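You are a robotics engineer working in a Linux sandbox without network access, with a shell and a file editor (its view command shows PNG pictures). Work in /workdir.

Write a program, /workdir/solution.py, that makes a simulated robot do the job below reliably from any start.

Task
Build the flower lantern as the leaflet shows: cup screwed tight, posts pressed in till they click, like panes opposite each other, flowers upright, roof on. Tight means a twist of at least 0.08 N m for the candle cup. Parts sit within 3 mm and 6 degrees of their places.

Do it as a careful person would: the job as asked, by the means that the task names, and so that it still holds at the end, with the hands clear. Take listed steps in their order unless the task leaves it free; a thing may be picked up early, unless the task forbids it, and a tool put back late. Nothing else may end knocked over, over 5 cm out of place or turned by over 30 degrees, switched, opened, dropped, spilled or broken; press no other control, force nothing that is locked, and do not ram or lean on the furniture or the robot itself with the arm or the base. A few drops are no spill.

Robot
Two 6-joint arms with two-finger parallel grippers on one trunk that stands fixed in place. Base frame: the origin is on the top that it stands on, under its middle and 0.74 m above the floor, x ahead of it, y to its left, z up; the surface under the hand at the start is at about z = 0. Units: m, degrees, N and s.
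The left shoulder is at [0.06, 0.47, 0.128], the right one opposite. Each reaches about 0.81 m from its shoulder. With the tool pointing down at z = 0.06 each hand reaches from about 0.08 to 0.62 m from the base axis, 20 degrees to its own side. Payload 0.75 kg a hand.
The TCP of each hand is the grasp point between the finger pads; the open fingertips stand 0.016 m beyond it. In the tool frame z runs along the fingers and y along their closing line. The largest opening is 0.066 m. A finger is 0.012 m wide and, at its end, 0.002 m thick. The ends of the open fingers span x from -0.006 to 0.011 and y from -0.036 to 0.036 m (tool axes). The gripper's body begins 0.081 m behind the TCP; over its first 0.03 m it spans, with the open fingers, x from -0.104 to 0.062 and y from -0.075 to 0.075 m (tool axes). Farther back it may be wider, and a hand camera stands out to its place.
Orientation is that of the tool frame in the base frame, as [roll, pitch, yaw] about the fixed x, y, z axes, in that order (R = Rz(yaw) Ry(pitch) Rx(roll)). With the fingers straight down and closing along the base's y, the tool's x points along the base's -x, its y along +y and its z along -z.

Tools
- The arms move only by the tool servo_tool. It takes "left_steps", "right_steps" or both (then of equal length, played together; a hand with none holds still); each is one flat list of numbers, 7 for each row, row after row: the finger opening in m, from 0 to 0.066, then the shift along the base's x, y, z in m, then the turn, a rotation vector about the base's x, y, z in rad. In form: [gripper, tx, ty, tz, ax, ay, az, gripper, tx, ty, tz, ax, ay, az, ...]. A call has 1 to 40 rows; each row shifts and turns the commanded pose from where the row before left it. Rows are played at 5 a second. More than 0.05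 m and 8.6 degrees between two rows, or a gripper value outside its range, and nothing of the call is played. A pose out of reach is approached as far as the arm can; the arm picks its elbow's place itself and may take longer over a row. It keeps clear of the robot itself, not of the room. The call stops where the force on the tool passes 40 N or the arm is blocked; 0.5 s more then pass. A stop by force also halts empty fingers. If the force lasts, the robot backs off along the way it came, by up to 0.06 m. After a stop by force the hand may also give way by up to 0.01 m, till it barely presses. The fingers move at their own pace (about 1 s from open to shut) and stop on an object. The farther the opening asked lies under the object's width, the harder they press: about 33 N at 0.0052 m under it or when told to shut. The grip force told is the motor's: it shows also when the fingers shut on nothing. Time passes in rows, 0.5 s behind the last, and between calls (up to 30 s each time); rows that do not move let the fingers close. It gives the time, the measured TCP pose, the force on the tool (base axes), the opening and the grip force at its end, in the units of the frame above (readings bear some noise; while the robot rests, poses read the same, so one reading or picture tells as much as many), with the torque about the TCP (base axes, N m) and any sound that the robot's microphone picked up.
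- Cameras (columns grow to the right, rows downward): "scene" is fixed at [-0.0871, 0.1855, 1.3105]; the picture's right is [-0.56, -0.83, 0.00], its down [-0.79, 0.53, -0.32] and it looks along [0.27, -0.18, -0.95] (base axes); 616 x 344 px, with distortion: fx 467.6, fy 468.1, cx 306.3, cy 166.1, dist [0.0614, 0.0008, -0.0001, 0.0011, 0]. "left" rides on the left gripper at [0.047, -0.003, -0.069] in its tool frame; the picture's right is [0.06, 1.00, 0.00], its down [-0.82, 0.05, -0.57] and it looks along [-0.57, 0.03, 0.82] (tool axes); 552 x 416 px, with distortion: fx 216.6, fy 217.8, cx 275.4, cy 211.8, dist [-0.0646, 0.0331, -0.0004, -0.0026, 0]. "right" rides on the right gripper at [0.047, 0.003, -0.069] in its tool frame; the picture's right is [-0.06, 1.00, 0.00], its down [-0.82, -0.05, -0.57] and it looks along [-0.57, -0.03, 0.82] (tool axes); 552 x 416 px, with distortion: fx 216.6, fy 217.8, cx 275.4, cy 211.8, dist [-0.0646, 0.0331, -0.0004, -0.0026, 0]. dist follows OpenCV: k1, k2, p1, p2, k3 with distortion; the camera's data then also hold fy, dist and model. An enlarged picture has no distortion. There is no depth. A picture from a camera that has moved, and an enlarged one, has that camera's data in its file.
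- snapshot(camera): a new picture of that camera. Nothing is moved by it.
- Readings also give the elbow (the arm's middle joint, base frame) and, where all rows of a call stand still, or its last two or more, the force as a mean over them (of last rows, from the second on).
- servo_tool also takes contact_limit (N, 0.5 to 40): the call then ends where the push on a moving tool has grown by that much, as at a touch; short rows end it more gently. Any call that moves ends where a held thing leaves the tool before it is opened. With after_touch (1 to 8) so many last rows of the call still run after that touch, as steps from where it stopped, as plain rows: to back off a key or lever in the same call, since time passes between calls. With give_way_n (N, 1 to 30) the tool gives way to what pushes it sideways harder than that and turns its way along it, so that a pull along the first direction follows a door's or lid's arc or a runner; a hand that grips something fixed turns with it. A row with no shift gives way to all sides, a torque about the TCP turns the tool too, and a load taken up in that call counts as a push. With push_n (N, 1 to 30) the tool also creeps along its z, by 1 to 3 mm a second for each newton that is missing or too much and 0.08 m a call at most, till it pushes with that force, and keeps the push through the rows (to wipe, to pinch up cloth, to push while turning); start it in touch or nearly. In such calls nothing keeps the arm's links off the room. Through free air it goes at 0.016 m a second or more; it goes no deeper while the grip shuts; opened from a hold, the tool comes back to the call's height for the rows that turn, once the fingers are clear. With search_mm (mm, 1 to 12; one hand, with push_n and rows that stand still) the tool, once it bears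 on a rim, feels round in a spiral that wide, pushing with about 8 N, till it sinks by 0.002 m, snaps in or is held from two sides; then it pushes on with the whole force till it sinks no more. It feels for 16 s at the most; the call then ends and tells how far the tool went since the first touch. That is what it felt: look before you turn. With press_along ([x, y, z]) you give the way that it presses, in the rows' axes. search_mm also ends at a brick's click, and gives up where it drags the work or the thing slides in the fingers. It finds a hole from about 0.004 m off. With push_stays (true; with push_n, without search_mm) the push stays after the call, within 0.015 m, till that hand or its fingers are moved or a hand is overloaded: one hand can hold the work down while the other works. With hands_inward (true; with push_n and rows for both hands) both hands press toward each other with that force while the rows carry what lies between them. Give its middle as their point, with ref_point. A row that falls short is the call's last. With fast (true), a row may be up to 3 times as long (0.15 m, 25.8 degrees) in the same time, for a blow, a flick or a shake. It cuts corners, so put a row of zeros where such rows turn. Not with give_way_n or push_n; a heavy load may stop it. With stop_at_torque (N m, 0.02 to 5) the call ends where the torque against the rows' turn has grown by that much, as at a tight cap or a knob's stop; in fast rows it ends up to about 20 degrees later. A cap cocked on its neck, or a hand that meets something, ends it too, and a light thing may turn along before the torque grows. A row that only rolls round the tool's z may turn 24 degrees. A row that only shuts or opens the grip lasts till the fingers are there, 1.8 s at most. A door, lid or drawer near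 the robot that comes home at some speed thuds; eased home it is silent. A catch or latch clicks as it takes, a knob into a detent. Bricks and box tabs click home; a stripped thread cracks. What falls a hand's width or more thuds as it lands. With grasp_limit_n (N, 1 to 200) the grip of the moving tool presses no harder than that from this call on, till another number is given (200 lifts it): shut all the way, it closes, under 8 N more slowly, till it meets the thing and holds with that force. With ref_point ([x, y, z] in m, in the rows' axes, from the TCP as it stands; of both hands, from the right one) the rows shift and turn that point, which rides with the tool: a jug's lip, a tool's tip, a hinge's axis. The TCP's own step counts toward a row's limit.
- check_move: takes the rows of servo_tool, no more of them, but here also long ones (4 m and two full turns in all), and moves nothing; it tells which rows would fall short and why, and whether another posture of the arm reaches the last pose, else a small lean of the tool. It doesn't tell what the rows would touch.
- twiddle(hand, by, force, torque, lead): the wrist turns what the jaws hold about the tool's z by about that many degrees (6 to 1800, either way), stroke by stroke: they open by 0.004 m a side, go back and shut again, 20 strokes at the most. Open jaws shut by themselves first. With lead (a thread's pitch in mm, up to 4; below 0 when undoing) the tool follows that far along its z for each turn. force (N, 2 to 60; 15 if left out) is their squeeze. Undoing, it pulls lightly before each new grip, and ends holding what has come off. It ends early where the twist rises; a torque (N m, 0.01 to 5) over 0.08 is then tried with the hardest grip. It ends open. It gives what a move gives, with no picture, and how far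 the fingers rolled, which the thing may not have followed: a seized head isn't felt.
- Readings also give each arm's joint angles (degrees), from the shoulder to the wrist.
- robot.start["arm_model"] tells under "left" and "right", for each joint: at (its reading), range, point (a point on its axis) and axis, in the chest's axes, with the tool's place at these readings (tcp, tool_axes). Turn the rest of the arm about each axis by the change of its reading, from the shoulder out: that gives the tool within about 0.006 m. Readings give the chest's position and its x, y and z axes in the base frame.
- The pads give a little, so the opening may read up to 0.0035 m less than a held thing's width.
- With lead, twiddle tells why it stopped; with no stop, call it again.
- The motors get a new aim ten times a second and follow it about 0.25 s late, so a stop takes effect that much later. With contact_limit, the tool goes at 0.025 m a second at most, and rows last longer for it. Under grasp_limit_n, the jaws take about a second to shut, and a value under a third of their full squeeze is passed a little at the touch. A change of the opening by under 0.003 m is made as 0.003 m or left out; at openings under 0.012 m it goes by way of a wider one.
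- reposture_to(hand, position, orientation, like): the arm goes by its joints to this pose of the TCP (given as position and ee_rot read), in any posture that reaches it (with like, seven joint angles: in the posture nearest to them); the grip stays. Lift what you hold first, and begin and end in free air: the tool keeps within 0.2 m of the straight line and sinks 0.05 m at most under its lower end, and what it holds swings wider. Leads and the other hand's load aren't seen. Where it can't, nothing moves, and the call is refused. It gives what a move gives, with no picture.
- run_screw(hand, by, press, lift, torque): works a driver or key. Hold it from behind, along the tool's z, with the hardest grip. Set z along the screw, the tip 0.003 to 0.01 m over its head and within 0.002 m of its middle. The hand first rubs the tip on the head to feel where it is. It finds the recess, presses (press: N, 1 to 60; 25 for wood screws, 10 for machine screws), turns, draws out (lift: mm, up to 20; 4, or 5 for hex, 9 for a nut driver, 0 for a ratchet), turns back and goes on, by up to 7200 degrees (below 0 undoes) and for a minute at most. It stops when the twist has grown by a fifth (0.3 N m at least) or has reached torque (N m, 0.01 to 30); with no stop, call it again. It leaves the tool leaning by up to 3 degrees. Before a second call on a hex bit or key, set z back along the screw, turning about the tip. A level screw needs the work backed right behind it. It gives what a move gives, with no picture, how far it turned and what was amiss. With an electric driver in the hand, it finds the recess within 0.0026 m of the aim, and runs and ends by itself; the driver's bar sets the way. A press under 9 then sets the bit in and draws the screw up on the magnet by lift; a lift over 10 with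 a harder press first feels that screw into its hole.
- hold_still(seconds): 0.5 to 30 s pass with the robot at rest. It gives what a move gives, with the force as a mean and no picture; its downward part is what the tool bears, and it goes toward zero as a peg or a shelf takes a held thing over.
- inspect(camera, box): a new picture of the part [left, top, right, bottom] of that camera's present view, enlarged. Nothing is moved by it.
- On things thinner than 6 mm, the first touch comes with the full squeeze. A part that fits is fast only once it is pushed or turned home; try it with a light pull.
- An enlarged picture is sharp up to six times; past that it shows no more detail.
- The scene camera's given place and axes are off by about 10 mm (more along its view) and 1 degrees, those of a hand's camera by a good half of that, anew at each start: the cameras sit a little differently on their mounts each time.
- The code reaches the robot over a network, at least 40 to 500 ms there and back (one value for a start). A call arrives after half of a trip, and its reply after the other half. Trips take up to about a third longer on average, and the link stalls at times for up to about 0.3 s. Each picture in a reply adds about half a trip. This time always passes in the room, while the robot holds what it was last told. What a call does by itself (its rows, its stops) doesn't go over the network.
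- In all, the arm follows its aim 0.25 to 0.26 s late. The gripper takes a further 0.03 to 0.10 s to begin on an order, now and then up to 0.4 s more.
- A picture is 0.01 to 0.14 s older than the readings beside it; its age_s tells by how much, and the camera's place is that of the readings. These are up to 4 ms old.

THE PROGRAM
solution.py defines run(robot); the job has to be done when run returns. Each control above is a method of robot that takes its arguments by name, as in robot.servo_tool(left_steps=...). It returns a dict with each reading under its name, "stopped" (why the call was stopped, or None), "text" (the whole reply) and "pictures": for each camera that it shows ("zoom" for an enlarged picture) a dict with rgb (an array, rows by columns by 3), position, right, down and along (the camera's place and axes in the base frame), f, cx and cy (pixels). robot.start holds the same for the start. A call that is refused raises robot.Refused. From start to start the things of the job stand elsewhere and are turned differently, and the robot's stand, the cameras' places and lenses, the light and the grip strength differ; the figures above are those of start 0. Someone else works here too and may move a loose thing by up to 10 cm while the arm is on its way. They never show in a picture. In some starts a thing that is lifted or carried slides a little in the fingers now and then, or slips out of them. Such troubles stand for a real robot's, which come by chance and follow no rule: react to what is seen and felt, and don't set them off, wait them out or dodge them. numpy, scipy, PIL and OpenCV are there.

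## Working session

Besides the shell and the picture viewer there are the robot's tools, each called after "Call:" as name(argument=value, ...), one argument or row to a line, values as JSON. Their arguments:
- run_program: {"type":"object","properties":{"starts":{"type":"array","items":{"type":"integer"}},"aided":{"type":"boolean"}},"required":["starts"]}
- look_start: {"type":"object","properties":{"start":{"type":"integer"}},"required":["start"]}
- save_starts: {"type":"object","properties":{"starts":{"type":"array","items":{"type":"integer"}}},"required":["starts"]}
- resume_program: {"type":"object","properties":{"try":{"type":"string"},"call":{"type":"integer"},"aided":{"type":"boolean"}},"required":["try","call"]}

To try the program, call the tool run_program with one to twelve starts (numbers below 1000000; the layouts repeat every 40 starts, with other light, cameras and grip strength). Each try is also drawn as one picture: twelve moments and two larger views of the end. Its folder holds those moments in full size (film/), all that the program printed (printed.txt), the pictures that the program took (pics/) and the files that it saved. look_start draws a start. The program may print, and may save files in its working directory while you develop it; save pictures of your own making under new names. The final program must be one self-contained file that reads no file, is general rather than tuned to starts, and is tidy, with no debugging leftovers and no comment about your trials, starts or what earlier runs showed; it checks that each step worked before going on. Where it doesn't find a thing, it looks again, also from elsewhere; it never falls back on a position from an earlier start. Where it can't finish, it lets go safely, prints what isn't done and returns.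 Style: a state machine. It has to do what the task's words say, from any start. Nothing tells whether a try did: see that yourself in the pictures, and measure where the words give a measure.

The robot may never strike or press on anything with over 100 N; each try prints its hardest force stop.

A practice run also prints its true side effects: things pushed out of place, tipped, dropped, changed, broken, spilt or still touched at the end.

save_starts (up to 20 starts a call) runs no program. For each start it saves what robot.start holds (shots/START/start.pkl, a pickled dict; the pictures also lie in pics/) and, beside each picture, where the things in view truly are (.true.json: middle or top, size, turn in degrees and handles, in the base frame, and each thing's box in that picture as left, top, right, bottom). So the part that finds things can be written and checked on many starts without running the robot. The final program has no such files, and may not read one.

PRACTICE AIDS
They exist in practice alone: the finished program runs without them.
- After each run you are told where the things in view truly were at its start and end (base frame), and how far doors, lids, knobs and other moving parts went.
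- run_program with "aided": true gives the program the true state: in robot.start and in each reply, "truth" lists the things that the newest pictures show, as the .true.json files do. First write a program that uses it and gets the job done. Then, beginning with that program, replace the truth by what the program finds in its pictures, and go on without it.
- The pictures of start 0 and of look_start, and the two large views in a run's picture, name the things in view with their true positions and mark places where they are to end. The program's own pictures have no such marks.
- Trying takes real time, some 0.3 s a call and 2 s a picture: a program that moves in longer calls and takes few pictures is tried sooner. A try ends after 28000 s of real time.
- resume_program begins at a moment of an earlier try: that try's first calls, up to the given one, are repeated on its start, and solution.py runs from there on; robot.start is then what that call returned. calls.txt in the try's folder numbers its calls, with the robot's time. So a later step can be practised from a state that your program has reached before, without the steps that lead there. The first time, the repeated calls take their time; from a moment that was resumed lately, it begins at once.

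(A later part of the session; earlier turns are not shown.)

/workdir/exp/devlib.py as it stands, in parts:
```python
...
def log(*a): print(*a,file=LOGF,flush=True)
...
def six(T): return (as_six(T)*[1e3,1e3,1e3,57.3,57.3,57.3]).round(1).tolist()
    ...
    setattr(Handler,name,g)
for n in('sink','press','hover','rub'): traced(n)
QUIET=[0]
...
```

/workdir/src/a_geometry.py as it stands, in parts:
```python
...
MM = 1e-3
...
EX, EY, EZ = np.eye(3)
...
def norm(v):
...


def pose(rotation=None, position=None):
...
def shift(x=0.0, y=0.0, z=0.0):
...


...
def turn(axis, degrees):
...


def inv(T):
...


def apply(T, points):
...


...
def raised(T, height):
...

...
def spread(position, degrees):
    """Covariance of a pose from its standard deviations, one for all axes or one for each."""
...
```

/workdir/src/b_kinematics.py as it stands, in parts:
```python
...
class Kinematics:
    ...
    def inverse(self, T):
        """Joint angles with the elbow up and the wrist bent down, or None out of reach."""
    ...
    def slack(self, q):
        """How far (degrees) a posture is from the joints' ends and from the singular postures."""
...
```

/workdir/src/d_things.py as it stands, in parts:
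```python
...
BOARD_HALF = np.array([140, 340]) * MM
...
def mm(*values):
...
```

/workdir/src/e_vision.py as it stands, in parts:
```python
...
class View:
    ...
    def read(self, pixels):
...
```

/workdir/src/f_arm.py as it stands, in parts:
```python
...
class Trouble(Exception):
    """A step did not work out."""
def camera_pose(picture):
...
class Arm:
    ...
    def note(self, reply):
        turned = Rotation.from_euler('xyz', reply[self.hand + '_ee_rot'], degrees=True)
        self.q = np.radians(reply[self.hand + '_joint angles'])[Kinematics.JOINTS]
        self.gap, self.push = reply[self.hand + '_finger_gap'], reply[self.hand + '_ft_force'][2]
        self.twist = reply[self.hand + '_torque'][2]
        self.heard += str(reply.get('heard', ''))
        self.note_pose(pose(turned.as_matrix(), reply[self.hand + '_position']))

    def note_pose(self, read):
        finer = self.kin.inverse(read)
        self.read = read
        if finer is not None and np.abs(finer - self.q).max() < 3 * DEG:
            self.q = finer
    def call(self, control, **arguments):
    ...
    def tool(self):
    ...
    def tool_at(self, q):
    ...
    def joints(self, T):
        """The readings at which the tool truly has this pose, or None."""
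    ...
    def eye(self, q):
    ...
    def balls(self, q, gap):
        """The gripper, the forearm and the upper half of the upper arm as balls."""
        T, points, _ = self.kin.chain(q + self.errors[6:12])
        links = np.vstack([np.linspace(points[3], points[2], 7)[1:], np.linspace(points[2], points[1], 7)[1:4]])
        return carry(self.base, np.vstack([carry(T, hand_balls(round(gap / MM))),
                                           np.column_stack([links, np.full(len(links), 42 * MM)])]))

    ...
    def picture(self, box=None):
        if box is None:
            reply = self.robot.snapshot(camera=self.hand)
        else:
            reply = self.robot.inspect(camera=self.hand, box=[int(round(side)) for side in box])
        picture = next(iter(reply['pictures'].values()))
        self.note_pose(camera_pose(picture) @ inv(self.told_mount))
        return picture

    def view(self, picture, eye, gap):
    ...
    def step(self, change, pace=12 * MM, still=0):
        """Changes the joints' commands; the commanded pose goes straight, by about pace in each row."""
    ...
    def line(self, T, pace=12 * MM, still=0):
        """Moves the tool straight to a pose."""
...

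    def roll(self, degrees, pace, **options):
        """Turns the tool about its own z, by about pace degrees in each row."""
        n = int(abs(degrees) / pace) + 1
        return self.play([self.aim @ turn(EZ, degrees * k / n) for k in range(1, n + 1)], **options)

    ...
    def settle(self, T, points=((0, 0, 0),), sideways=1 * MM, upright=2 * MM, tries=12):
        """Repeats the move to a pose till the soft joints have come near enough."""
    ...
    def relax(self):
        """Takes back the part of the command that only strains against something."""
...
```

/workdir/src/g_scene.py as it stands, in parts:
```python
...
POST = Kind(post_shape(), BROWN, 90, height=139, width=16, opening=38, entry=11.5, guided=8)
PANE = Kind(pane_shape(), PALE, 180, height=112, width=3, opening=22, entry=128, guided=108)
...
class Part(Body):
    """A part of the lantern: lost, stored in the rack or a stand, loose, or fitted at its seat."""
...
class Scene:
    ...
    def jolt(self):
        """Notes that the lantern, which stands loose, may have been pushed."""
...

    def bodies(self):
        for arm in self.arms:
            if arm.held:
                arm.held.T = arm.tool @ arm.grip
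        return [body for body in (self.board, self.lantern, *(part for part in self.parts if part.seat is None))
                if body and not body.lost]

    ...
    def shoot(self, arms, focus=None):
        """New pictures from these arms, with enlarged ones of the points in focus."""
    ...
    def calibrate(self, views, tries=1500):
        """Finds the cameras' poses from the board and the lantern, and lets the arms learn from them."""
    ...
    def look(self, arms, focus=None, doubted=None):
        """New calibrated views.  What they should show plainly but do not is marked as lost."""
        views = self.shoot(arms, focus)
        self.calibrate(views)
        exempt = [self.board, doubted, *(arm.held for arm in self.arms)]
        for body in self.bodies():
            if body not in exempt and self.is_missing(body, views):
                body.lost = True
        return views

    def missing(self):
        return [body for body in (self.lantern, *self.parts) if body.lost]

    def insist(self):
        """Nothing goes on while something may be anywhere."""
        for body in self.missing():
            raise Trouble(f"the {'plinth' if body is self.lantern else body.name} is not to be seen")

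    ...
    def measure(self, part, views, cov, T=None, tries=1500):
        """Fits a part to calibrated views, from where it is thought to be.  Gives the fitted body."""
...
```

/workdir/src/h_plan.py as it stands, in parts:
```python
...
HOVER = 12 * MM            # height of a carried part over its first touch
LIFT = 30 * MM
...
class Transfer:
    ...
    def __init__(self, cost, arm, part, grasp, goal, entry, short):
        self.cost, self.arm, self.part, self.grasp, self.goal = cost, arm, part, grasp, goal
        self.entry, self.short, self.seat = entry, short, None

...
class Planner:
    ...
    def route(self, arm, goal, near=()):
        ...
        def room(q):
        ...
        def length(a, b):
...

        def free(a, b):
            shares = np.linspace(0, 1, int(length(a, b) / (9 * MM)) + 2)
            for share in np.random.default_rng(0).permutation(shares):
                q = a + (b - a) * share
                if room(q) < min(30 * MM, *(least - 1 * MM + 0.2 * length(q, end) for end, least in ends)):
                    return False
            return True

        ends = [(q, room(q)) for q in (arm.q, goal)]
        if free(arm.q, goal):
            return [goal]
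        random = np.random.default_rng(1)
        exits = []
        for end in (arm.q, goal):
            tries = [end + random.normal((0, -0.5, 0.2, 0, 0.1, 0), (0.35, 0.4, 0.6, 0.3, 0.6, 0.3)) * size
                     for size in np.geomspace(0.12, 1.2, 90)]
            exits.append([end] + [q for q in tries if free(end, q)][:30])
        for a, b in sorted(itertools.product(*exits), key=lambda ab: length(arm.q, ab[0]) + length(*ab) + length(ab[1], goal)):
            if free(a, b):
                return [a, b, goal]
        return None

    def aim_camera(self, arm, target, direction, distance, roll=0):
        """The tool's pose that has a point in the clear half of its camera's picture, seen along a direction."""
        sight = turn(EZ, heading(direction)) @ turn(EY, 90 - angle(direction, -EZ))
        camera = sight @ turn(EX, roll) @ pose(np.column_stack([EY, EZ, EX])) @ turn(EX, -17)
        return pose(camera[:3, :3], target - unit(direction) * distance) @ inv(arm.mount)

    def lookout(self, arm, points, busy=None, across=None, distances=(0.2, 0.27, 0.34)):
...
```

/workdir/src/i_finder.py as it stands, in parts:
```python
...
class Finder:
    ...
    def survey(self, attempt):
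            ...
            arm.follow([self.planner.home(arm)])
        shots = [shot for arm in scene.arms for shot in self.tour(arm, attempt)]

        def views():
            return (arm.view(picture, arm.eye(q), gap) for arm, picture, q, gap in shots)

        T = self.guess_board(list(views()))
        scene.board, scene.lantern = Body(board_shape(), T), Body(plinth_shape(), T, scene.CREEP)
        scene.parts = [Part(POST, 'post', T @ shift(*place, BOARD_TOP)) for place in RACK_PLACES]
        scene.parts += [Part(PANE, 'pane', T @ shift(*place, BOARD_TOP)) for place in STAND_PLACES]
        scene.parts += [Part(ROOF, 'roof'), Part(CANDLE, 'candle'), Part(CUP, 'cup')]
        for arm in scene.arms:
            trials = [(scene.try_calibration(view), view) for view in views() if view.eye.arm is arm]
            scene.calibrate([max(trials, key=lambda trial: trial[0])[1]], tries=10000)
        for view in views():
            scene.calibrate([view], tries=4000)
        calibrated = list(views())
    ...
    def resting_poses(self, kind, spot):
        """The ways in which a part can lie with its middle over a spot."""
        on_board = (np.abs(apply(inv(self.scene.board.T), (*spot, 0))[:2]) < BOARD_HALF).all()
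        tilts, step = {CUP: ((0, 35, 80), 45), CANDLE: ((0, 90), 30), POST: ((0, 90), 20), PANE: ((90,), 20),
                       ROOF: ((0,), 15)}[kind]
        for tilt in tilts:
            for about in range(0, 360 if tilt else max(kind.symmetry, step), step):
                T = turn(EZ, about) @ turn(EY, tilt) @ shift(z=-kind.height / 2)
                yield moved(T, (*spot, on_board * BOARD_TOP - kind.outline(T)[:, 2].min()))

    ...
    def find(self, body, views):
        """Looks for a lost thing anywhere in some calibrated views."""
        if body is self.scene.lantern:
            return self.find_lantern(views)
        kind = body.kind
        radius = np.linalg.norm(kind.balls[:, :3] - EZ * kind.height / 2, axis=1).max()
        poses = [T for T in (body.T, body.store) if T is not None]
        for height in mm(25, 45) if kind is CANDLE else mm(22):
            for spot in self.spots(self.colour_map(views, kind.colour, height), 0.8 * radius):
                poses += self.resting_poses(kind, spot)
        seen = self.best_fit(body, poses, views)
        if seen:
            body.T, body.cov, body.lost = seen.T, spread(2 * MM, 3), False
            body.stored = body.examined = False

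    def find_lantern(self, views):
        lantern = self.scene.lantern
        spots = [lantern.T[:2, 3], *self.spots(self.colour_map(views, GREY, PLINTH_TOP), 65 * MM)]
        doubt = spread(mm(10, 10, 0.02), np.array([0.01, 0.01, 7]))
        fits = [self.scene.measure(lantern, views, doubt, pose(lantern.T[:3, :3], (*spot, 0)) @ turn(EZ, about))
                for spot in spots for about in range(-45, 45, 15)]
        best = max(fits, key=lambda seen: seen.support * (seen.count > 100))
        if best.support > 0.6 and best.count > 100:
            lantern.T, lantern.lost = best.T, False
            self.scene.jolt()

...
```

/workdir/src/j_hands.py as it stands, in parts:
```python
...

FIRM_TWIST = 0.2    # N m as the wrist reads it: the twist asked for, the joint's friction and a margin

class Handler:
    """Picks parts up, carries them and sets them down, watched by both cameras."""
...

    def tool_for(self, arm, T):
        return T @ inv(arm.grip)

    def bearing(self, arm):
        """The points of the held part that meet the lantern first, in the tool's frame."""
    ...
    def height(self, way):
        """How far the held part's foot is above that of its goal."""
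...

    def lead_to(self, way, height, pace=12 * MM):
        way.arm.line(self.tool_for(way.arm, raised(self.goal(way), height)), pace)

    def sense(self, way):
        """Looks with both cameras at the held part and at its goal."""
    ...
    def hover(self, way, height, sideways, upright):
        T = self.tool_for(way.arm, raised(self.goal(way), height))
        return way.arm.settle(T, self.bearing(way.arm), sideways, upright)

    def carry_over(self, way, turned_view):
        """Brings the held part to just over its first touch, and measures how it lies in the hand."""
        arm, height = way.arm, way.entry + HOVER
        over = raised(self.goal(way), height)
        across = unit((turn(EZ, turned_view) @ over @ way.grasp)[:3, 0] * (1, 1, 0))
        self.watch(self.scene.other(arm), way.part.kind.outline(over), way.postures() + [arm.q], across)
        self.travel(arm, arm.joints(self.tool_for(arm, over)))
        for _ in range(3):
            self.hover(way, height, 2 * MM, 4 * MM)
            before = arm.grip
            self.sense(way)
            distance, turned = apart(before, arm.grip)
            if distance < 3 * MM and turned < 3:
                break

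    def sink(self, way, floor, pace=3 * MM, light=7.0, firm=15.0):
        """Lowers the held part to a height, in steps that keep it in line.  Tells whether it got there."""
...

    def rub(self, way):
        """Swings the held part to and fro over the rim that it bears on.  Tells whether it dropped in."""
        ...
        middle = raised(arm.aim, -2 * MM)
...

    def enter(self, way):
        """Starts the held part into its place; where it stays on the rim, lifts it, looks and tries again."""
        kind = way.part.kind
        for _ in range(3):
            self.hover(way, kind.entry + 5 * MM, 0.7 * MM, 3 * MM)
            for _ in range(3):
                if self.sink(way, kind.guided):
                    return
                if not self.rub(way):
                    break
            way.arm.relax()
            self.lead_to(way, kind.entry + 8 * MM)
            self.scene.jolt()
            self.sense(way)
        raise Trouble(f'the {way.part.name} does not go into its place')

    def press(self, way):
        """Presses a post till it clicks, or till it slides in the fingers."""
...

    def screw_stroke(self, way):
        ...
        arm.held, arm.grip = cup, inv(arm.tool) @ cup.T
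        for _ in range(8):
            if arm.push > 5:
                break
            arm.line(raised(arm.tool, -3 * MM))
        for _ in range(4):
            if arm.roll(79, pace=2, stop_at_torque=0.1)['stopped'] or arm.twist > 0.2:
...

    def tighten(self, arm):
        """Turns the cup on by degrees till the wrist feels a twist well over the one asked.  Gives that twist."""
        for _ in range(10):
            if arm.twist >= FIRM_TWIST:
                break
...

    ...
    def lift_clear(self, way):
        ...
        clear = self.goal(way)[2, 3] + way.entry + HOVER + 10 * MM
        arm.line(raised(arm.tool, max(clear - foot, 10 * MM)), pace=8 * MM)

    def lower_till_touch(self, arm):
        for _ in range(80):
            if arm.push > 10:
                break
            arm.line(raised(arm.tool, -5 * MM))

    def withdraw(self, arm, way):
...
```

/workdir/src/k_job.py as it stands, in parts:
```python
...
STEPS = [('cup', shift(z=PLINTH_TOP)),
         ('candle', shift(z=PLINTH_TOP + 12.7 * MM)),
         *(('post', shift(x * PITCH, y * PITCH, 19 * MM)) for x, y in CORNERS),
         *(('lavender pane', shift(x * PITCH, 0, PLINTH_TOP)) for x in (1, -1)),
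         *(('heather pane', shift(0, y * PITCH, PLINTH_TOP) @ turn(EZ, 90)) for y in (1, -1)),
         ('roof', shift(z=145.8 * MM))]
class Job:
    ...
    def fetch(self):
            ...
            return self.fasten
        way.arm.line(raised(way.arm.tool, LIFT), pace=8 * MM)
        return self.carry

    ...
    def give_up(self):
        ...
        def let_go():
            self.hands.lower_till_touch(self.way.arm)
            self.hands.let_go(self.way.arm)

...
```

```bash
cd /workdir && python - <<'E'
import re
def sub(f,a,b,n=1):
    s=open(f).read(); assert s.count(a)>=1,(f,a); open(f,'w').write(s.replace(a,b) if n==0 else s.replace(a,b,n))
f='src/f_arm.py'
sub(f,'''        self.note_pose(pose(turned.as_matrix(), reply[self.hand + '_position']))

    def note_pose(self, read):
        finer = self.kin.inverse(read)
        self.read = read
''','''        self.read = pose(turned.as_matrix(), reply[self.hand + '_position'])
        finer = self.kin.inverse(self.read)
''')
sub(f,'''        if box is None:
            reply = self.robot.snapshot(camera=self.hand)
''','''        if box is None:
            self.call('hold_still', seconds=0.5)
            reply = self.robot.snapshot(camera=self.hand)
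''')
sub(f,'''        picture = next(iter(reply['pictures'].values()))
        self.note_pose(camera_pose(picture) @ inv(self.told_mount))
        return picture
''','''        return next(iter(reply['pictures'].values()))
''')
sub(f,"np.linspace(points[2], points[1], 7)[1:4]","np.linspace(points[2], points[1], 7)[1:3]")
sub(f,"the upper half of the upper arm","the top of the upper arm")
sub(f,'''    def roll(self, degrees''','''    def rise(self, height):
        """Raises the tool by a height at least: straight, or by the shoulder alone at the end of its reach."""
        goal = raised(self.tool, height + 3 * MM)
        for _ in range(5):
            missing = goal[2, 3] - self.tool[2, 3]
            if missing < 3 * MM:
                break
            if self.kin.slack(self.joints(goal)) > 2:
                self.line(goal, pace=8 * MM)
            else:
                self.step(-np.eye(6)[1] * missing / norm(goal[:2, 3] - self.kin.shoulder[:2]), pace=8 * MM)

    def roll(self, degrees''')

f='src/h_plan.py'
s=open(f).read(); a=s.index("        def free(a, b):"); b=s.index("    def aim_camera")
s=s[:a]+'''        def free(a, b):
            shares = np.linspace(0, 1, int(length(a, b) / (9 * MM)) + 2)
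            for share in np.random.default_rng(0).permutation(shares):
                q = a + (b - a) * share
                if room(q) < min(margin, *(least - 1 * MM + flare * length(q, end) for end, least in ends)):
                    return False
            return True

        def exits(end):
            tries = [arm.joints(raised(arm.tool_at(end), height)) for height in mm(30, 60, 100, 150)]
            tries += [end + random.normal((0, -0.5, 0.2, 0, 0.1, 0), (0.35, 0.4, 0.6, 0.3, 0.6, 0.3)) * size
                      for size in np.geomspace(0.12, 1.2, 90)]
            first = [[end]] + [[q] for q in tries if q is not None and free(end, q)][:25]
            onward = [[q, q + random.normal((0, -0.4, 0, 0, 0, 0), 0.35)] for q, in first[1:] for _ in range(2)]
            return first + [path for path in onward if free(*path)][:15]

        ends, random = [(q, room(q)) for q in (arm.q, goal)], np.random.default_rng(1)
        for margin, flare in ((30 * MM, 0.2), (20 * MM, 0.1), (14 * MM, 0.04)):
            if free(arm.q, goal):
                return [goal]
            paths = [(out, back[::-1]) for out, back in itertools.product(exits(arm.q), exits(goal))]
            for out, back in sorted(paths, key=lambda path: sum(map(length, [arm.q, *path[0], *path[1]],
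                                                                    [*path[0], *path[1], goal]))):
                if free(out[-1], back[0]):
                    return [*out, *back, goal]
        return None

'''+s[b:]
open(f,'w').write(s)
sub(f,"self.entry, self.short, self.seat = entry, short, None","self.entry, self.short, self.seat, self.lean = entry, short, None, 0")

f='src/g_scene.py'
sub(f,'''        views = self.shoot(arms, focus)
        self.calibrate(views)
        exempt''','''        views = self.shoot(arms, focus)
        if not self.board.lost:
            fit = self.calibrate(views)
            count = sum(fit.count.values())
            self.board.lost = count > 200 and sum(fit.support[mark] * fit.count[mark] for mark in fit.count) < 0.4 * count
        if self.board.lost:
            return views
        exempt''')
sub(f,"return [body for body in (self.lantern, *self.parts) if body.lost]","return [body for body in (self.board, self.lantern, *self.parts) if body.lost]")
sub(f,'''            raise Trouble(f"the {'plinth' if body is self.lantern else body.name} is not to be seen")''','''            raise Trouble(f'the {body.name} is not where it was')''')
sub(f,'''                if body and not body.lost]''','''                if body and (body is self.board or not body.lost)]''')
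sub(f,'''    def bodies(self):''','''    def is_over_board(self, point):
        return (np.abs(apply(inv(self.board.T), point)[:2]) < BOARD_HALF).all()

    def bodies(self):''')
f='src/i_finder.py'
sub(f,'''        scene.parts = [Part(POST''','''        scene.board.name, scene.lantern.name = 'board', 'plinth'
        scene.parts = [Part(POST''')
sub(f,'''        on_board = (np.abs(apply(inv(self.scene.board.T), (*spot, 0))[:2]) < BOARD_HALF).all()
''','''        on_board = self.scene.is_over_board((*spot, 0))
''')
sub(f,'''        if body is self.scene.lantern:
            return self.find_lantern(views)
''','''        if body is self.scene.board:
            return self.find_board(views)
        if body is self.scene.lantern:
            return self.find_lantern(views)
''')
sub(f,'''    def find_lantern(self''','''    def find_board(self, views):
        """Finds the board where it has slid to, with all that stands on it."""
        scene = self.scene
        fits = [scene.measure(scene.board, views, spread(mm(far, far, 0.02), np.array([0.01, 0.01, far / 4])), tries=6000)
                for far in (4, 12, 30)]
        best = max(fits, key=lambda seen: seen.support)
        if best.support > 0.6 and best.count > 200:
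            slide = best.T @ inv(scene.board.T)
            for body in [body for body in scene.bodies() if scene.is_over_board(body.T[:3, 3])]:
                body.T = slide @ body.T
            for part in scene.parts:
                part.store = None if part.store is None else slide @ part.store
            scene.board.lost = False
            scene.jolt()

    def find_lantern(self''')

f='src/j_hands.py'
s=open(f).read(); a=s.index("    def rub("); b=s.index("    def press(")
s=s[:a]+'''    def enter(self, way):
        """Starts the held part into its place; where it stays on the rim, lifts it, looks and tries again."""
        kind = way.part.kind
        for _ in range(5):
            self.hover(way, kind.entry + 8 * MM, 1 * MM, 3 * MM)
            if self.sink(way, kind.guided):
                return
            way.arm.relax()
            way.arm.rise(kind.entry + HOVER - self.height(way))
            self.scene.jolt()
            self.sense(way)
        raise Trouble(f'the {way.part.name} does not go into its place')

'''+s[b:]
open(f,'w').write(s)
sub(f,'''    def lead_to(self, way, height, pace=12 * MM):
        way.arm.line(self.tool_for(way.arm, raised(self.goal(way), height)), pace)
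''','''    def course(self, way, height):
        """The tool's pose that has the held part at a height over its goal.

        A pane leans at first, so that one corner enters its groove early, and then moves over to that side
        to let the other corner in.
        """
        T = raised(self.goal(way), height)
        if way.part.kind is PANE and way.seat is not None:
            side = np.sign((way.arm.kin.shoulder - T[:3, 3]) @ T[:3, 1])
            aside = np.interp(height, mm(100, 112, 131), mm(0, *ASIDE))
            T = T @ shift(y=side * aside) @ turn(EX, -side * np.interp(height, mm(*STRAIGHT), (0, LEAN)))
        return T @ inv(way.arm.grip)

    def lead_to(self, way, height, pace=12 * MM):
        way.arm.line(self.course(way, height), pace)
''')
sub(f,'''    def tool_for(self, arm, T):
        return T @ inv(arm.grip)

''','')
sub(f,'''        T = self.tool_for(way.arm, raised(self.goal(way), height))
        return way.arm.settle(T, self.bearing(way.arm), sideways, upright)''','''        return way.arm.settle(self.course(way, height), self.bearing(way.arm), sideways, upright)''')
sub(f,"arm.joints(self.tool_for(arm, over))","arm.joints(self.course(way, height))")
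sub(f,"arm.line(raised(arm.tool, max(clear - foot, 10 * MM)), pace=8 * MM)","arm.rise(max(clear - foot, 5 * MM))")
sub(f,"FIRM_TWIST = 0.2 ","LEAN, ASIDE, STRAIGHT = 4, (1.0, -0.4), (100, 112)\nFIRM_TWIST = 0.2 ")
sub(f,'''        for _ in range(8):
            if arm.push > 5:
                break
            arm.line(raised(arm.tool, -3 * MM))
        for _ in range(4):''','''        self.bear_down(arm, 5)
        for _ in range(4):''')
sub(f,'''        for _ in range(10):
            if arm.twist >= FIRM_TWIST:''','''        self.bear_down(arm, 9)
        for _ in range(10):
            if arm.twist >= FIRM_TWIST:''')
sub(f,'''    def lower_till_touch(self, arm):
        for _ in range(80):
            if arm.push > 10:
                break
            arm.line(raised(arm.tool, -5 * MM))
''','''    def bear_down(self, arm, force, steps=8):
        """Lowers the tool in small steps till it pushes with a force."""
        for _ in range(steps):
            if arm.push > force:
                break
            arm.line(raised(arm.tool, -3 * MM))
''')
f='src/k_job.py'
sub(f,"self.hands.lower_till_touch(self.way.arm)","self.hands.bear_down(self.way.arm, 11, steps=120)")
sub(f,"way.arm.line(raised(way.arm.tool, LIFT), pace=8 * MM)","way.arm.rise(LIFT)")
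sub('src/h_plan.py',"self.entry, self.short, self.seat, self.lean = entry, short, None, 0","self.entry, self.short, self.seat = entry, short, None")
sub('exp/devlib.py',"('sink','press','hover','rub')","('sink','press','hover')")
E
sed -n '/^class Body/,/^class View/p' src/e_vision.py; cat > exp/e19.py <<'E'

# ---- experiment: ways to start a pane
STEPS[:]=STEPS[2:10]
VARS=[(0,(0,0),(100,112)),(4,(1.0,-0.4),(100,112)),(3,(0.7,-0.2),(100,112)),(6,(1.2,-0.5),(104,120)),(4,(1.8,0),(100,112))]
_enter=Handler.enter; CNT=[0]
def enter(s,way):
    global LEAN,ASIDE,STRAIGHT
    if way.part.kind is not PANE or getattr(way.part,'tested',0): return _enter(s,way)
    way.part.tested=1; CNT[0]+=1
    try:
        for k in range(5):
            v=(k+CNT[0])%5; LEAN,ASIDE,STRAIGHT=VARS[v]
            s.hover(way,PANE.entry+12*MM,2*MM,4*MM)
            s.hover(way,PANE.entry+10*MM,1*MM,3*MM)
            ok=s.sink(way,103*MM); h=s.height(way); push=way.arm.push
            o=inv(s.goal(way))@way.arm.tool@way.arm.grip; side=np.sign((way.arm.kin.shoulder-s.goal(way)[:3,3])@s.goal(way)[:3,1])
            way.arm.relax()
            for hh in(118,128,140): s.lead_to(way,hh*MM,4*MM)
            way.arm.rise(140*MM-s.height(way)); s.scene.jolt(); g=way.arm.grip; s.sense(way)
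            log('TRY',v,way.arm.hand,way.part.name[0],ok,'h %.1f push %.0f y %.1f x %.1f lean %.1f'%(h*1e3,push,side*o[1,3]*1e3,o[0,3]*1e3,side*np.degrees(o[1,2])),'swivel %.1f'%(-side*six(inv(g)@way.arm.grip)[3]))
    finally: LEAN,ASIDE,STRAIGHT=VARS[1]
    return _enter(s,way)
Handler.enter=enter
E
./mk.sh exp/devlib.py exp/e19.py
```

```text
class Body:
    """Something with a pose, and a covariance (in its own axes) that tells how well that is known."""

    def __init__(self, shape, T, cov=None):
        self.shape, self.T, self.cov, self.lost = shape, T, cov, T is None


class View:
```

Call:
run_program(
  starts=[1,3,25,10,5,7,11,13],
)

```text
start 1: the program ran to its end; ended at 1125 s after 1046 calls; force stops 0; side effects: none; picture: runs/019_start1/film.png
truly, at the start (base frame, m): lantern plinth middle [0.29, 0.016, 0.025], turned -95.0 degrees; beeswax candle middle [0.515, 0.277, 0.032], turned 170.0 degrees; lavender pane middle [0.337, -0.144, 0.067], turned -95.0 degrees; heather pane middle [0.327, -0.268, 0.067], turned -95.0 degrees; heather pane middle [0.217, -0.133, 0.067], turned -95.0 degrees; lavender pane middle [0.207, -0.258, 0.067], turned -95.0 degrees; lantern roof middle [0.336, 0.215, 0.04], turned -107.0 degrees; candle cup middle [0.169, 0.117, 0.024], turned 56.0 degrees; grooved post middle [0.231, 0.327, 0.081], turned -95.0 degrees; grooved post middle [0.291, 0.322, 0.081], turned -95.0 degrees; grooved post middle [0.351, 0.317, 0.081], turned -95.0 degrees; grooved post middle [0.41, 0.312, 0.081], turned -95.0 degrees; flower lantern work board middle [0.29, 0.016, 0.014], turned -95.0 degrees; flower lantern leaflet middle [0.579, -0.018, 0.133], turned -90.0 degrees; purple square bead middle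 [0.253, 0.45, 0.024], turned -42.0 degrees; pink fluted bead middle [0.383, 0.45, 0.023], turned -90.0 degrees
truly, at the end (base frame, m): lantern plinth middle [0.29, 0.016, 0.025], turned -95.0 degrees; lavender pane middle [0.338, 0.012, 0.087], turned -95.0 degrees; heather pane middle [0.286, -0.032, 0.087], turned -5.0 degrees; heather pane middle [0.295, 0.064, 0.087], turned -5.0 degrees; lavender pane middle [0.243, 0.02, 0.087], turned -95.0 degrees; lantern roof middle [0.336, 0.215, 0.04], turned -107.0 degrees; candle cup middle [0.169, 0.117, 0.024], turned 56.0 degrees; grooved post middle [0.238, -0.028, 0.089], turned -95.0 degrees; grooved post middle [0.333, -0.037, 0.089], turned -94.0 degrees; grooved post middle [0.342, 0.059, 0.089], turned -95.0 degrees; grooved post middle [0.247, 0.068, 0.089], turned -95.0 degrees; purple square bead middle [0.253, 0.45, 0.024], turned -42.0 degrees; pink fluted bead middle [0.383, 0.45, 0.023], turned -90.0 degrees; green ball bead middle [0.243, 0.55, 0.029], turned -90.0 degrees; blue cone bead middle [0.383, 0.55, 0.025], turned -90.0 degrees; candle dish middle [0.313, 0.68, 0.026], turned -90.0 degrees
The post is in place.
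The post is in place.
The post is in place.
The post is in place.
The lavender pane is in place.
The lavender pane is in place.
The heather pane is in place.
The heather pane is in place.
The lantern is built.

start 3: the program ran to its end; ended at 1216 s after 1109 calls; force stops 0; side effects: none; picture: runs/019_start3/film.png
truly, at the start (base frame, m): lantern plinth middle [0.313, 0.0, 0.025], turned -90.0 degrees; beeswax candle middle [0.02, 0.201, 0.032], turned 42.0 degrees; lavender pane middle [0.373, -0.155, 0.067], turned -90.0 degrees; heather pane middle [0.373, -0.28, 0.067], turned -90.0 degrees; heather pane middle [0.253, -0.155, 0.067], turned -90.0 degrees; lavender pane middle [0.253, -0.28, 0.067], turned -90.0 degrees; lantern roof middle [0.368, 0.18, 0.04], turned -90.0 degrees; candle cup middle [0.226, 0.151, 0.024], turned -144.0 degrees; grooved post middle [0.228, 0.305, 0.081], turned -90.0 degrees; grooved post middle [0.288, 0.305, 0.081], turned -90.0 degrees; grooved post middle [0.348, 0.305, 0.081], turned -90.0 degrees; grooved post middle [0.408, 0.305, 0.081], turned -90.0 degrees; flower lantern work board middle [0.313, 0.0, 0.014], turned -90.0 degrees; pink fluted bead middle [0.383, 0.45, 0.023], turned -90.0 degrees; flower lantern leaflet middle [0.566, 0.017, 0.133], turned -90.0 degrees; purple square bead middle [0.253, 0.45, 0.024], turned -42.0 degrees
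truly, at the end (base frame, m): lantern plinth middle [0.313, 0.0, 0.025], turned -90.0 degrees; beeswax candle middle [0.02, 0.201, 0.032], turned 42.0 degrees; lavender pane middle [0.36, 0.0, 0.087], turned -90.0 degrees; heather pane middle [0.313, -0.047, 0.087], turned 0.0 degrees; heather pane middle [0.313, 0.048, 0.087], turned 0.0 degrees; lavender pane middle [0.264, 0.0, 0.087], turned -90.0 degrees; lantern roof middle [0.368, 0.18, 0.04], turned -90.0 degrees; candle cup middle [0.226, 0.151, 0.024], turned -144.0 degrees; grooved post middle [0.361, -0.048, 0.089], turned -90.0 degrees; grooved post middle [0.265, -0.048, 0.089], turned -90.0 degrees; grooved post middle [0.361, 0.048, 0.089], turned -90.0 degrees; grooved post middle [0.265, 0.048, 0.089], turned -89.0 degrees; purple square bead middle [0.253, 0.45, 0.024], turned -42.0 degrees; pink fluted bead middle [0.383, 0.45, 0.023], turned -90.0 degrees; green ball bead middle [0.243, 0.55, 0.029], turned -90.0 degrees; blue cone bead middle [0.383, 0.55, 0.025], turned -90.0 degrees
The post is in place.
The post is in place.
The post is in place.
The post is in place.
The lavender pane is in place.
The lavender pane is in place.
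The heather pane is in place.
The heather pane is in place.
The lantern is built.

start 25: the program ran to its end; ended at 1380 s after 1115 calls; force stops 0; side effects: none; picture: runs/019_start25/film.png
truly, at the start (base frame, m): lantern plinth middle [0.313, -0.1, 0.025], turned -90.0 degrees; beeswax candle middle [0.126, 0.004, 0.032], turned -155.0 degrees; lavender pane middle [0.373, -0.255, 0.067], turned -90.0 degrees; heather pane middle [0.373, -0.38, 0.067], turned -90.0 degrees; heather pane middle [0.253, -0.255, 0.067], turned -90.0 degrees; lavender pane middle [0.253, -0.38, 0.067], turned -90.0 degrees; lantern roof middle [0.368, 0.08, 0.04], turned -90.0 degrees; candle cup middle [0.258, 0.007, 0.024], turned -95.0 degrees; grooved post middle [0.228, 0.205, 0.081], turned -90.0 degrees; grooved post middle [0.288, 0.205, 0.081], turned -90.0 degrees; grooved post middle [0.348, 0.205, 0.081], turned -90.0 degrees; grooved post middle [0.408, 0.205, 0.081], turned -90.0 degrees; flower lantern work board middle [0.313, -0.1, 0.014], turned -90.0 degrees; flower lantern leaflet middle [0.569, -0.132, 0.133], turned -91.0 degrees; pink fluted bead middle [0.383, 0.35, 0.023], turned -90.0 degrees; purple square bead middle [0.253, 0.35, 0.024], turned -42.0 degrees
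truly, at the end (base frame, m): lantern plinth middle [0.313, -0.102, 0.025], turned -91.0 degrees; beeswax candle middle [0.126, 0.004, 0.032], turned -155.0 degrees; lavender pane middle [0.361, -0.102, 0.087], turned -90.0 degrees; heather pane middle [0.314, -0.054, 0.087], turned 0.0 degrees; heather pane middle [0.313, -0.15, 0.087], turned 0.0 degrees; lavender pane middle [0.264, -0.101, 0.087], turned -91.0 degrees; lantern roof middle [0.368, 0.08, 0.04], turned -90.0 degrees; candle cup middle [0.258, 0.007, 0.024], turned -95.0 degrees; grooved post middle [0.264, -0.149, 0.089], turned -90.0 degrees; grooved post middle [0.36, -0.15, 0.089], turned -92.0 degrees; grooved post middle [0.361, -0.054, 0.089], turned -91.0 degrees; grooved post middle [0.265, -0.053, 0.089], turned -91.0 degrees; purple square bead middle [0.253, 0.35, 0.024], turned -42.0 degrees; green ball bead middle [0.243, 0.45, 0.029], turned -90.0 degrees; pink fluted bead middle [0.383, 0.35, 0.023], turned -90.0 degrees; blue cone bead middle [0.383, 0.45, 0.025], turned -90.0 degrees
The post is in place.
The post is in place.
The post is in place.
The post is in place.
The lavender pane is in place.
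The lavender pane is in place.
The heather pane is in place.
The heather pane is in place.
The lantern is built.

start 10: the program ran to its end; ended at 1201 s after 1046 calls; force stops 0; side effects: none; picture: runs/019_start10/film.png
truly, at the start (base frame, m): lantern plinth middle [0.293, -0.063, 0.025], turned -87.0 degrees; beeswax candle middle [0.187, 0.034, 0.043], turned -68.0 degrees; lavender pane middle [0.361, -0.215, 0.067], turned -87.0 degrees; heather pane middle [0.367, -0.34, 0.067], turned -87.0 degrees; heather pane middle [0.241, -0.221, 0.067], turned -87.0 degrees; lavender pane middle [0.247, -0.346, 0.067], turned -87.0 degrees; lantern roof middle [0.35, 0.124, 0.04], turned -74.0 degrees; candle cup middle [0.199, 0.296, 0.013], turned -179.0 degrees; grooved post middle [0.194, 0.237, 0.081], turned -87.0 degrees; grooved post middle [0.254, 0.24, 0.081], turned -87.0 degrees; grooved post middle [0.314, 0.243, 0.081], turned -87.0 degrees; grooved post middle [0.374, 0.246, 0.081], turned -87.0 degrees; flower lantern work board middle [0.293, -0.063, 0.014], turned -87.0 degrees; flower lantern leaflet middle [0.615, -0.026, 0.133], turned -87.0 degrees; purple square bead middle [0.303, 0.4, 0.024], turned -42.0 degrees; pink fluted bead middle [0.433, 0.4, 0.023], turned -90.0 degrees
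truly, at the end (base frame, m): lantern plinth middle [0.293, -0.064, 0.025], turned -87.0 degrees; beeswax candle middle [0.187, 0.034, 0.043], turned -68.0 degrees; lavender pane middle [0.341, -0.061, 0.087], turned -87.0 degrees; heather pane middle [0.291, -0.016, 0.087], turned 3.0 degrees; heather pane middle [0.296, -0.111, 0.087], turned 3.0 degrees; lavender pane middle [0.245, -0.066, 0.087], turned -87.0 degrees; lantern roof middle [0.349, 0.124, 0.04], turned -74.0 degrees; candle cup middle [0.199, 0.296, 0.013], turned -179.0 degrees; grooved post middle [0.247, -0.114, 0.089], turned -88.0 degrees; grooved post middle [0.343, -0.109, 0.089], turned -87.0 degrees; grooved post middle [0.339, -0.014, 0.089], turned -88.0 degrees; grooved post middle [0.243, -0.018, 0.089], turned -87.0 degrees; purple square bead middle [0.303, 0.4, 0.024], turned -42.0 degrees; green ball bead middle [0.293, 0.5, 0.029], turned -90.0 degrees; pink fluted bead middle [0.433, 0.4, 0.023], turned -90.0 degrees; blue cone bead middle [0.433, 0.5, 0.025], turned -90.0 degrees
The post is in place.
The post is in place.
The post is in place.
The post is in place.
The lavender pane is in place.
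The lavender pane is in place.
The heather pane is in place.
The heather pane is in place.
The lantern is built.

start 5: the program ran to its end; ended at 1301 s after 1066 calls; force stops 0; side effects: none; picture: runs/019_start5/film.png
truly, at the start (base frame, m): lantern plinth middle [0.313, 0.0, 0.025], turned -90.0 degrees; beeswax candle middle [0.507, 0.24, 0.032], turned 97.0 degrees; lavender pane middle [0.373, -0.155, 0.067], turned -90.0 degrees; heather pane middle [0.373, -0.28, 0.067], turned -90.0 degrees; heather pane middle [0.253, -0.155, 0.067], turned -90.0 degrees; lavender pane middle [0.253, -0.28, 0.067], turned -90.0 degrees; lantern roof middle [0.368, 0.18, 0.04], turned -90.0 degrees; candle cup middle [0.13, 0.15, 0.013], turned 117.0 degrees; grooved post middle [0.228, 0.305, 0.081], turned -90.0 degrees; grooved post middle [0.288, 0.305, 0.081], turned -90.0 degrees; grooved post middle [0.348, 0.305, 0.081], turned -90.0 degrees; grooved post middle [0.408, 0.305, 0.081], turned -90.0 degrees; flower lantern work board middle [0.313, 0.0, 0.014], turned -90.0 degrees; flower lantern leaflet middle [0.576, -0.017, 0.133], turned -92.0 degrees; purple square bead middle [0.253, 0.45, 0.024], turned -42.0 degrees; pink fluted bead middle [0.383, 0.45, 0.023], turned -90.0 degrees
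truly, at the end (base frame, m): lantern plinth middle [0.312, -0.001, 0.025], turned -90.0 degrees; beeswax candle middle [0.507, 0.24, 0.032], turned 97.0 degrees; lavender pane middle [0.36, 0.0, 0.087], turned -90.0 degrees; heather pane middle [0.313, -0.048, 0.087], turned 0.0 degrees; heather pane middle [0.313, 0.047, 0.087], turned 0.0 degrees; lavender pane middle [0.264, -0.001, 0.087], turned -90.0 degrees; lantern roof middle [0.368, 0.18, 0.04], turned -90.0 degrees; candle cup middle [0.13, 0.15, 0.013], turned 117.0 degrees; grooved post middle [0.36, -0.049, 0.089], turned -90.0 degrees; grooved post middle [0.264, -0.049, 0.089], turned -90.0 degrees; grooved post middle [0.36, 0.047, 0.089], turned -90.0 degrees; grooved post middle [0.264, 0.047, 0.089], turned -90.0 degrees; purple square bead middle [0.253, 0.45, 0.024], turned -42.0 degrees; pink fluted bead middle [0.383, 0.45, 0.023], turned -90.0 degrees; green ball bead middle [0.243, 0.55, 0.029], turned -90.0 degrees; blue cone bead middle [0.383, 0.55, 0.025], turned -90.0 degrees
The post is in place.
The post is in place.
The post is in place.
The post is in place.
The lavender pane is in place.
The lavender pane is in place.
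The heather pane is in place.
The heather pane is in place.
The lantern is built.

start 7: the program ran to its end; ended at 1259 s after 1135 calls; force stops 0; side effects: none; picture: runs/019_start7/film.png
truly, at the start (base frame, m): lantern plinth middle [0.363, -0.05, 0.025], turned -90.0 degrees; beeswax candle middle [0.155, 0.188, 0.032], turned -97.0 degrees; lavender pane middle [0.423, -0.205, 0.067], turned -90.0 degrees; heather pane middle [0.423, -0.33, 0.067], turned -90.0 degrees; heather pane middle [0.303, -0.205, 0.067], turned -90.0 degrees; lavender pane middle [0.303, -0.33, 0.067], turned -90.0 degrees; lantern roof middle [0.395, 0.156, 0.04], turned -178.0 degrees; candle cup middle [0.245, 0.025, 0.024], turned 77.0 degrees; grooved post middle [0.278, 0.255, 0.081], turned -90.0 degrees; grooved post middle [0.338, 0.255, 0.081], turned -90.0 degrees; grooved post middle [0.398, 0.255, 0.081], turned -90.0 degrees; grooved post middle [0.458, 0.255, 0.081], turned -90.0 degrees; flower lantern work board middle [0.363, -0.05, 0.014], turned -90.0 degrees; flower lantern leaflet middle [0.623, -0.119, 0.133], turned -92.0 degrees; purple square bead middle [0.303, 0.4, 0.024], turned -42.0 degrees; pink fluted bead middle [0.433, 0.4, 0.023], turned -90.0 degrees
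truly, at the end (base frame, m): lantern plinth middle [0.363, -0.05, 0.025], turned -90.0 degrees; beeswax candle middle [0.155, 0.188, 0.032], turned -97.0 degrees; lavender pane middle [0.41, -0.049, 0.087], turned -90.0 degrees; heather pane middle [0.363, -0.001, 0.087], turned 0.0 degrees; heather pane middle [0.362, -0.097, 0.087], turned 0.0 degrees; lavender pane middle [0.315, -0.049, 0.087], turned -90.0 degrees; lantern roof middle [0.395, 0.156, 0.04], turned -178.0 degrees; candle cup middle [0.245, 0.025, 0.024], turned 77.0 degrees; grooved post middle [0.411, -0.098, 0.089], turned -91.0 degrees; grooved post middle [0.315, -0.098, 0.089], turned -90.0 degrees; grooved post middle [0.411, -0.002, 0.089], turned -91.0 degrees; grooved post middle [0.315, -0.002, 0.089], turned -91.0 degrees; purple square bead middle [0.303, 0.4, 0.024], turned -42.0 degrees; green ball bead middle [0.293, 0.5, 0.029], turned -90.0 degrees; pink fluted bead middle [0.433, 0.4, 0.023], turned -90.0 degrees; blue cone bead middle [0.433, 0.5, 0.025], turned -90.0 degrees
The post is in place.
The post is in place.
The post is in place.
The post is in place.
The lavender pane is in place.
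The lavender pane is in place.
The heather pane is in place.
The heather pane is in place.
The lantern is built.

start 11: the program ran to its end; ended at 1500 s after 1094 calls; force stops 0; side effects: none; picture: runs/019_start11/film.png
truly, at the start (base frame, m): lantern plinth middle [0.368, -0.083, 0.025], turned -90.0 degrees; beeswax candle middle [0.237, 0.123, 0.043], turned -174.0 degrees; lavender pane middle [0.428, -0.238, 0.067], turned -90.0 degrees; heather pane middle [0.428, -0.363, 0.067], turned -90.0 degrees; heather pane middle [0.308, -0.239, 0.067], turned -90.0 degrees; lavender pane middle [0.308, -0.364, 0.067], turned -90.0 degrees; lantern roof middle [0.409, 0.111, 0.04], turned 71.0 degrees; candle cup middle [0.191, 0.225, 0.013], turned -169.0 degrees; grooved post middle [0.282, 0.221, 0.081], turned -90.0 degrees; grooved post middle [0.342, 0.221, 0.081], turned -90.0 degrees; grooved post middle [0.402, 0.222, 0.081], turned -90.0 degrees; grooved post middle [0.462, 0.222, 0.081], turned -90.0 degrees; flower lantern work board middle [0.368, -0.083, 0.014], turned -90.0 degrees; purple square bead middle [0.303, 0.35, 0.024], turned -42.0 degrees; pink fluted bead middle [0.433, 0.35, 0.023], turned -90.0 degrees; flower lantern leaflet middle [0.632, -0.1, 0.133], turned -90.0 degrees
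truly, at the end (base frame, m): lantern plinth middle [0.368, -0.085, 0.025], turned -91.0 degrees; beeswax candle middle [0.236, 0.123, 0.043], turned -174.0 degrees; lavender pane middle [0.416, -0.085, 0.087], turned -91.0 degrees; heather pane middle [0.369, -0.036, 0.087], turned -1.0 degrees; heather pane middle [0.368, -0.132, 0.087], turned -1.0 degrees; lavender pane middle [0.32, -0.084, 0.087], turned -91.0 degrees; lantern roof middle [0.408, 0.11, 0.04], turned 71.0 degrees; candle cup middle [0.191, 0.225, 0.013], turned -169.0 degrees; grooved post middle [0.32, -0.132, 0.089], turned -91.0 degrees; grooved post middle [0.417, -0.037, 0.089], turned -90.0 degrees; grooved post middle [0.321, -0.036, 0.089], turned -91.0 degrees; grooved post middle [0.416, -0.133, 0.089], turned -91.0 degrees; purple square bead middle [0.303, 0.35, 0.024], turned -42.0 degrees; green ball bead middle [0.293, 0.45, 0.029], turned -90.0 degrees; pink fluted bead middle [0.433, 0.35, 0.023], turned -90.0 degrees; blue cone bead middle [0.433, 0.45, 0.025], turned -90.0 degrees
The post is in place.
The post is in place.
The post is in place.
The post is in place.
The lavender pane is in place.
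The lavender pane is in place.
The heather pane is in place.
The heather pane is in place.
The lantern is built.

start 13: the program ran to its end; ended at 1510 s after 1149 calls; force stops 0; side effects: none; picture: runs/019_start13/film.png
truly, at the start (base frame, m): lantern plinth middle [0.324, 0.024, 0.025], turned -92.0 degrees; beeswax candle middle [0.269, 0.282, 0.043], turned 150.0 degrees; lavender pane middle [0.379, -0.132, 0.067], turned -92.0 degrees; heather pane middle [0.376, -0.257, 0.067], turned -92.0 degrees; heather pane middle [0.259, -0.129, 0.067], turned -92.0 degrees; lavender pane middle [0.256, -0.254, 0.067], turned -92.0 degrees; lantern roof middle [0.384, 0.203, 0.04], turned -92.0 degrees; candle cup middle [0.542, 0.302, 0.013], turned -28.0 degrees; grooved post middle [0.248, 0.332, 0.081], turned -92.0 degrees; grooved post middle [0.308, 0.33, 0.081], turned -92.0 degrees; grooved post middle [0.368, 0.328, 0.081], turned -92.0 degrees; flower lantern work board middle [0.324, 0.024, 0.014], turned -92.0 degrees; flower lantern leaflet middle [0.611, -0.102, 0.133], turned -87.0 degrees; purple square bead middle [0.303, 0.45, 0.024], turned -42.0 degrees; pink fluted bead middle [0.433, 0.45, 0.023], turned -90.0 degrees
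truly, at the end (base frame, m): lantern plinth middle [0.323, 0.025, 0.025], turned -92.0 degrees; beeswax candle middle [0.268, 0.282, 0.043], turned 150.0 degrees; lavender pane middle [0.371, 0.024, 0.087], turned -92.0 degrees; heather pane middle [0.322, -0.023, 0.087], turned -1.0 degrees; heather pane middle [0.325, 0.073, 0.087], turned -2.0 degrees; lavender pane middle [0.275, 0.026, 0.087], turned -92.0 degrees; lantern roof middle [0.384, 0.203, 0.04], turned -92.0 degrees; candle cup middle [0.542, 0.302, 0.013], turned -28.0 degrees; grooved post middle [0.37, -0.025, 0.089], turned -92.0 degrees; grooved post middle [0.274, -0.022, 0.089], turned -92.0 degrees; grooved post middle [0.372, 0.071, 0.089], turned -92.0 degrees; grooved post middle [0.277, 0.074, 0.089], turned -92.0 degrees; purple square bead middle [0.303, 0.45, 0.024], turned -42.0 degrees; green ball bead middle [0.293, 0.55, 0.029], turned -90.0 degrees; pink fluted bead middle [0.433, 0.45, 0.023], turned -90.0 degrees; blue cone bead middle [0.433, 0.55, 0.025], turned -90.0 degrees
The post is in place.
The post is in place.
The post is in place.
The post is in place.
The lavender pane is in place.
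The lavender pane is in place.
The heather pane is in place.
The heather pane is in place.
The lantern is built.
```

```bash
cd /workdir; cat runs/019_start*/log.txt | grep ^TRY | awk '{print $2,$5}' | sort | uniq -c; grep -H ^TRY runs/019_start*/log.txt | grep False | sed 's/runs.019_//;s/.log.txt//' | sort -k2,2; for s in runs/019_start*; do awk '/== fetch/{k=$4; if(k=="lavender"||k=="heather")k="pane"; n=0} /^> insert/{i=1} i&&/  sink/{print k, $3; i=0}' $s/log.txt; done | sort | uniq -c; cat runs/019_start*/log.txt | grep ^TRY | grep True | awk '{s[$2]+=$NF; q[$2]+=$NF*$NF; n[$2]++} END{for(k in n) print k, s[k]/n[k], sqrt(q[k]/n[k])}' | sort
```

```text
      9 0 False
     23 0 True
      3 1 False
     29 1 True
      2 2 False
     30 2 True
      3 3 False
     29 3 True
      7 4 False
     25 4 True
start10:TRY 0 right l False h 114.3 push 8 y -1.5 x -0.4 lean 0.3 swivel -1.1
start10:TRY 0 right l False h 114.8 push 8 y -0.6 x -0.2 lean 0.5 swivel 0.0
start13:TRY 0 left h False h 110.7 push 14 y -7.0 x 2.1 lean 0.8 swivel -3.6
start13:TRY 0 right l False h 115.2 push 10 y -1.2 x -0.3 lean 0.6 swivel 0.1
start1:TRY 0 left h False h 115.9 push 9 y -0.5 x 0.2 lean 0.2 swivel 0.5
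start25:TRY 0 right h False h 115.9 push 10 y 0.5 x 0.6 lean 0.2 swivel -0.2
start3:TRY 0 right l False h 113.9 push 8 y -1.1 x -0.8 lean 0.8 swivel -0.0
start7:TRY 0 right h False h 109.2 push 15 y -4.0 x -2.3 lean 0.1 swivel -1.1
start7:TRY 0 right h False h 114.6 push 8 y -1.0 x 0.5 lean 0.4 swivel 0.2
start1:TRY 1 right l False h 111.9 push 11 y -1.1 x 1.7 lean 3.3 swivel 0.5
start3:TRY 1 right h False h 117.6 push 8 y 1.0 x 0.7 lean 4.2 swivel -0.2
start3:TRY 1 right l False h 117.6 push 8 y 0.5 x -0.6 lean 4.3 swivel -0.3
start13:TRY 2 right l False h 112.5 push 14 y 0.6 x 3.7 lean 2.9 swivel 1.5
start7:TRY 2 right l False h 112.3 push 7 y -0.7 x 0.9 lean 3.1 swivel -0.1
start13:TRY 3 right l False h 118.6 push 10 y -3.2 x -0.5 lean 5.6 swivel -0.8
start3:TRY 3 right h False h 118.5 push 13 y 0.4 x 2.2 lean 4.9 swivel -0.9
start3:TRY 3 right l False h 122.2 push 12 y 0.8 x 2.2 lean 6.0 swivel 2.2
start13:TRY 4 right l False h 111.9 push 10 y 1.5 x 2.0 lean 3.0 swivel 1.7
start1:TRY 4 right l False h 111.6 push 13 y 0.4 x 2.1 lean 3.2 swivel 0.9
start25:TRY 4 right l False h 119.2 push 7 y 0.7 x -1.0 lean 4.7 swivel -0.2
start3:TRY 4 right l False h 115.6 push 16 y -2.2 x -2.3 lean 4.4 swivel -2.3
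start3:TRY 4 right l False h 118.2 push 11 y 0.5 x 0.4 lean 4.3 swivel -0.5
start5:TRY 4 right l False h 119.1 push 10 y 0.8 x 0.2 lean 4.1 swivel 0.1
start7:TRY 4 right h False h 126.2 push 9 y 1.2 x -0.1 lean 3.8 swivel 4.8
     32 pane True
      5 post False
     27 post True
0 0.0695652 0.197814
1 0.303448 0.436285
2 0.136667 0.205751
3 0.134483 0.20257
4 0.64 0.747797
```

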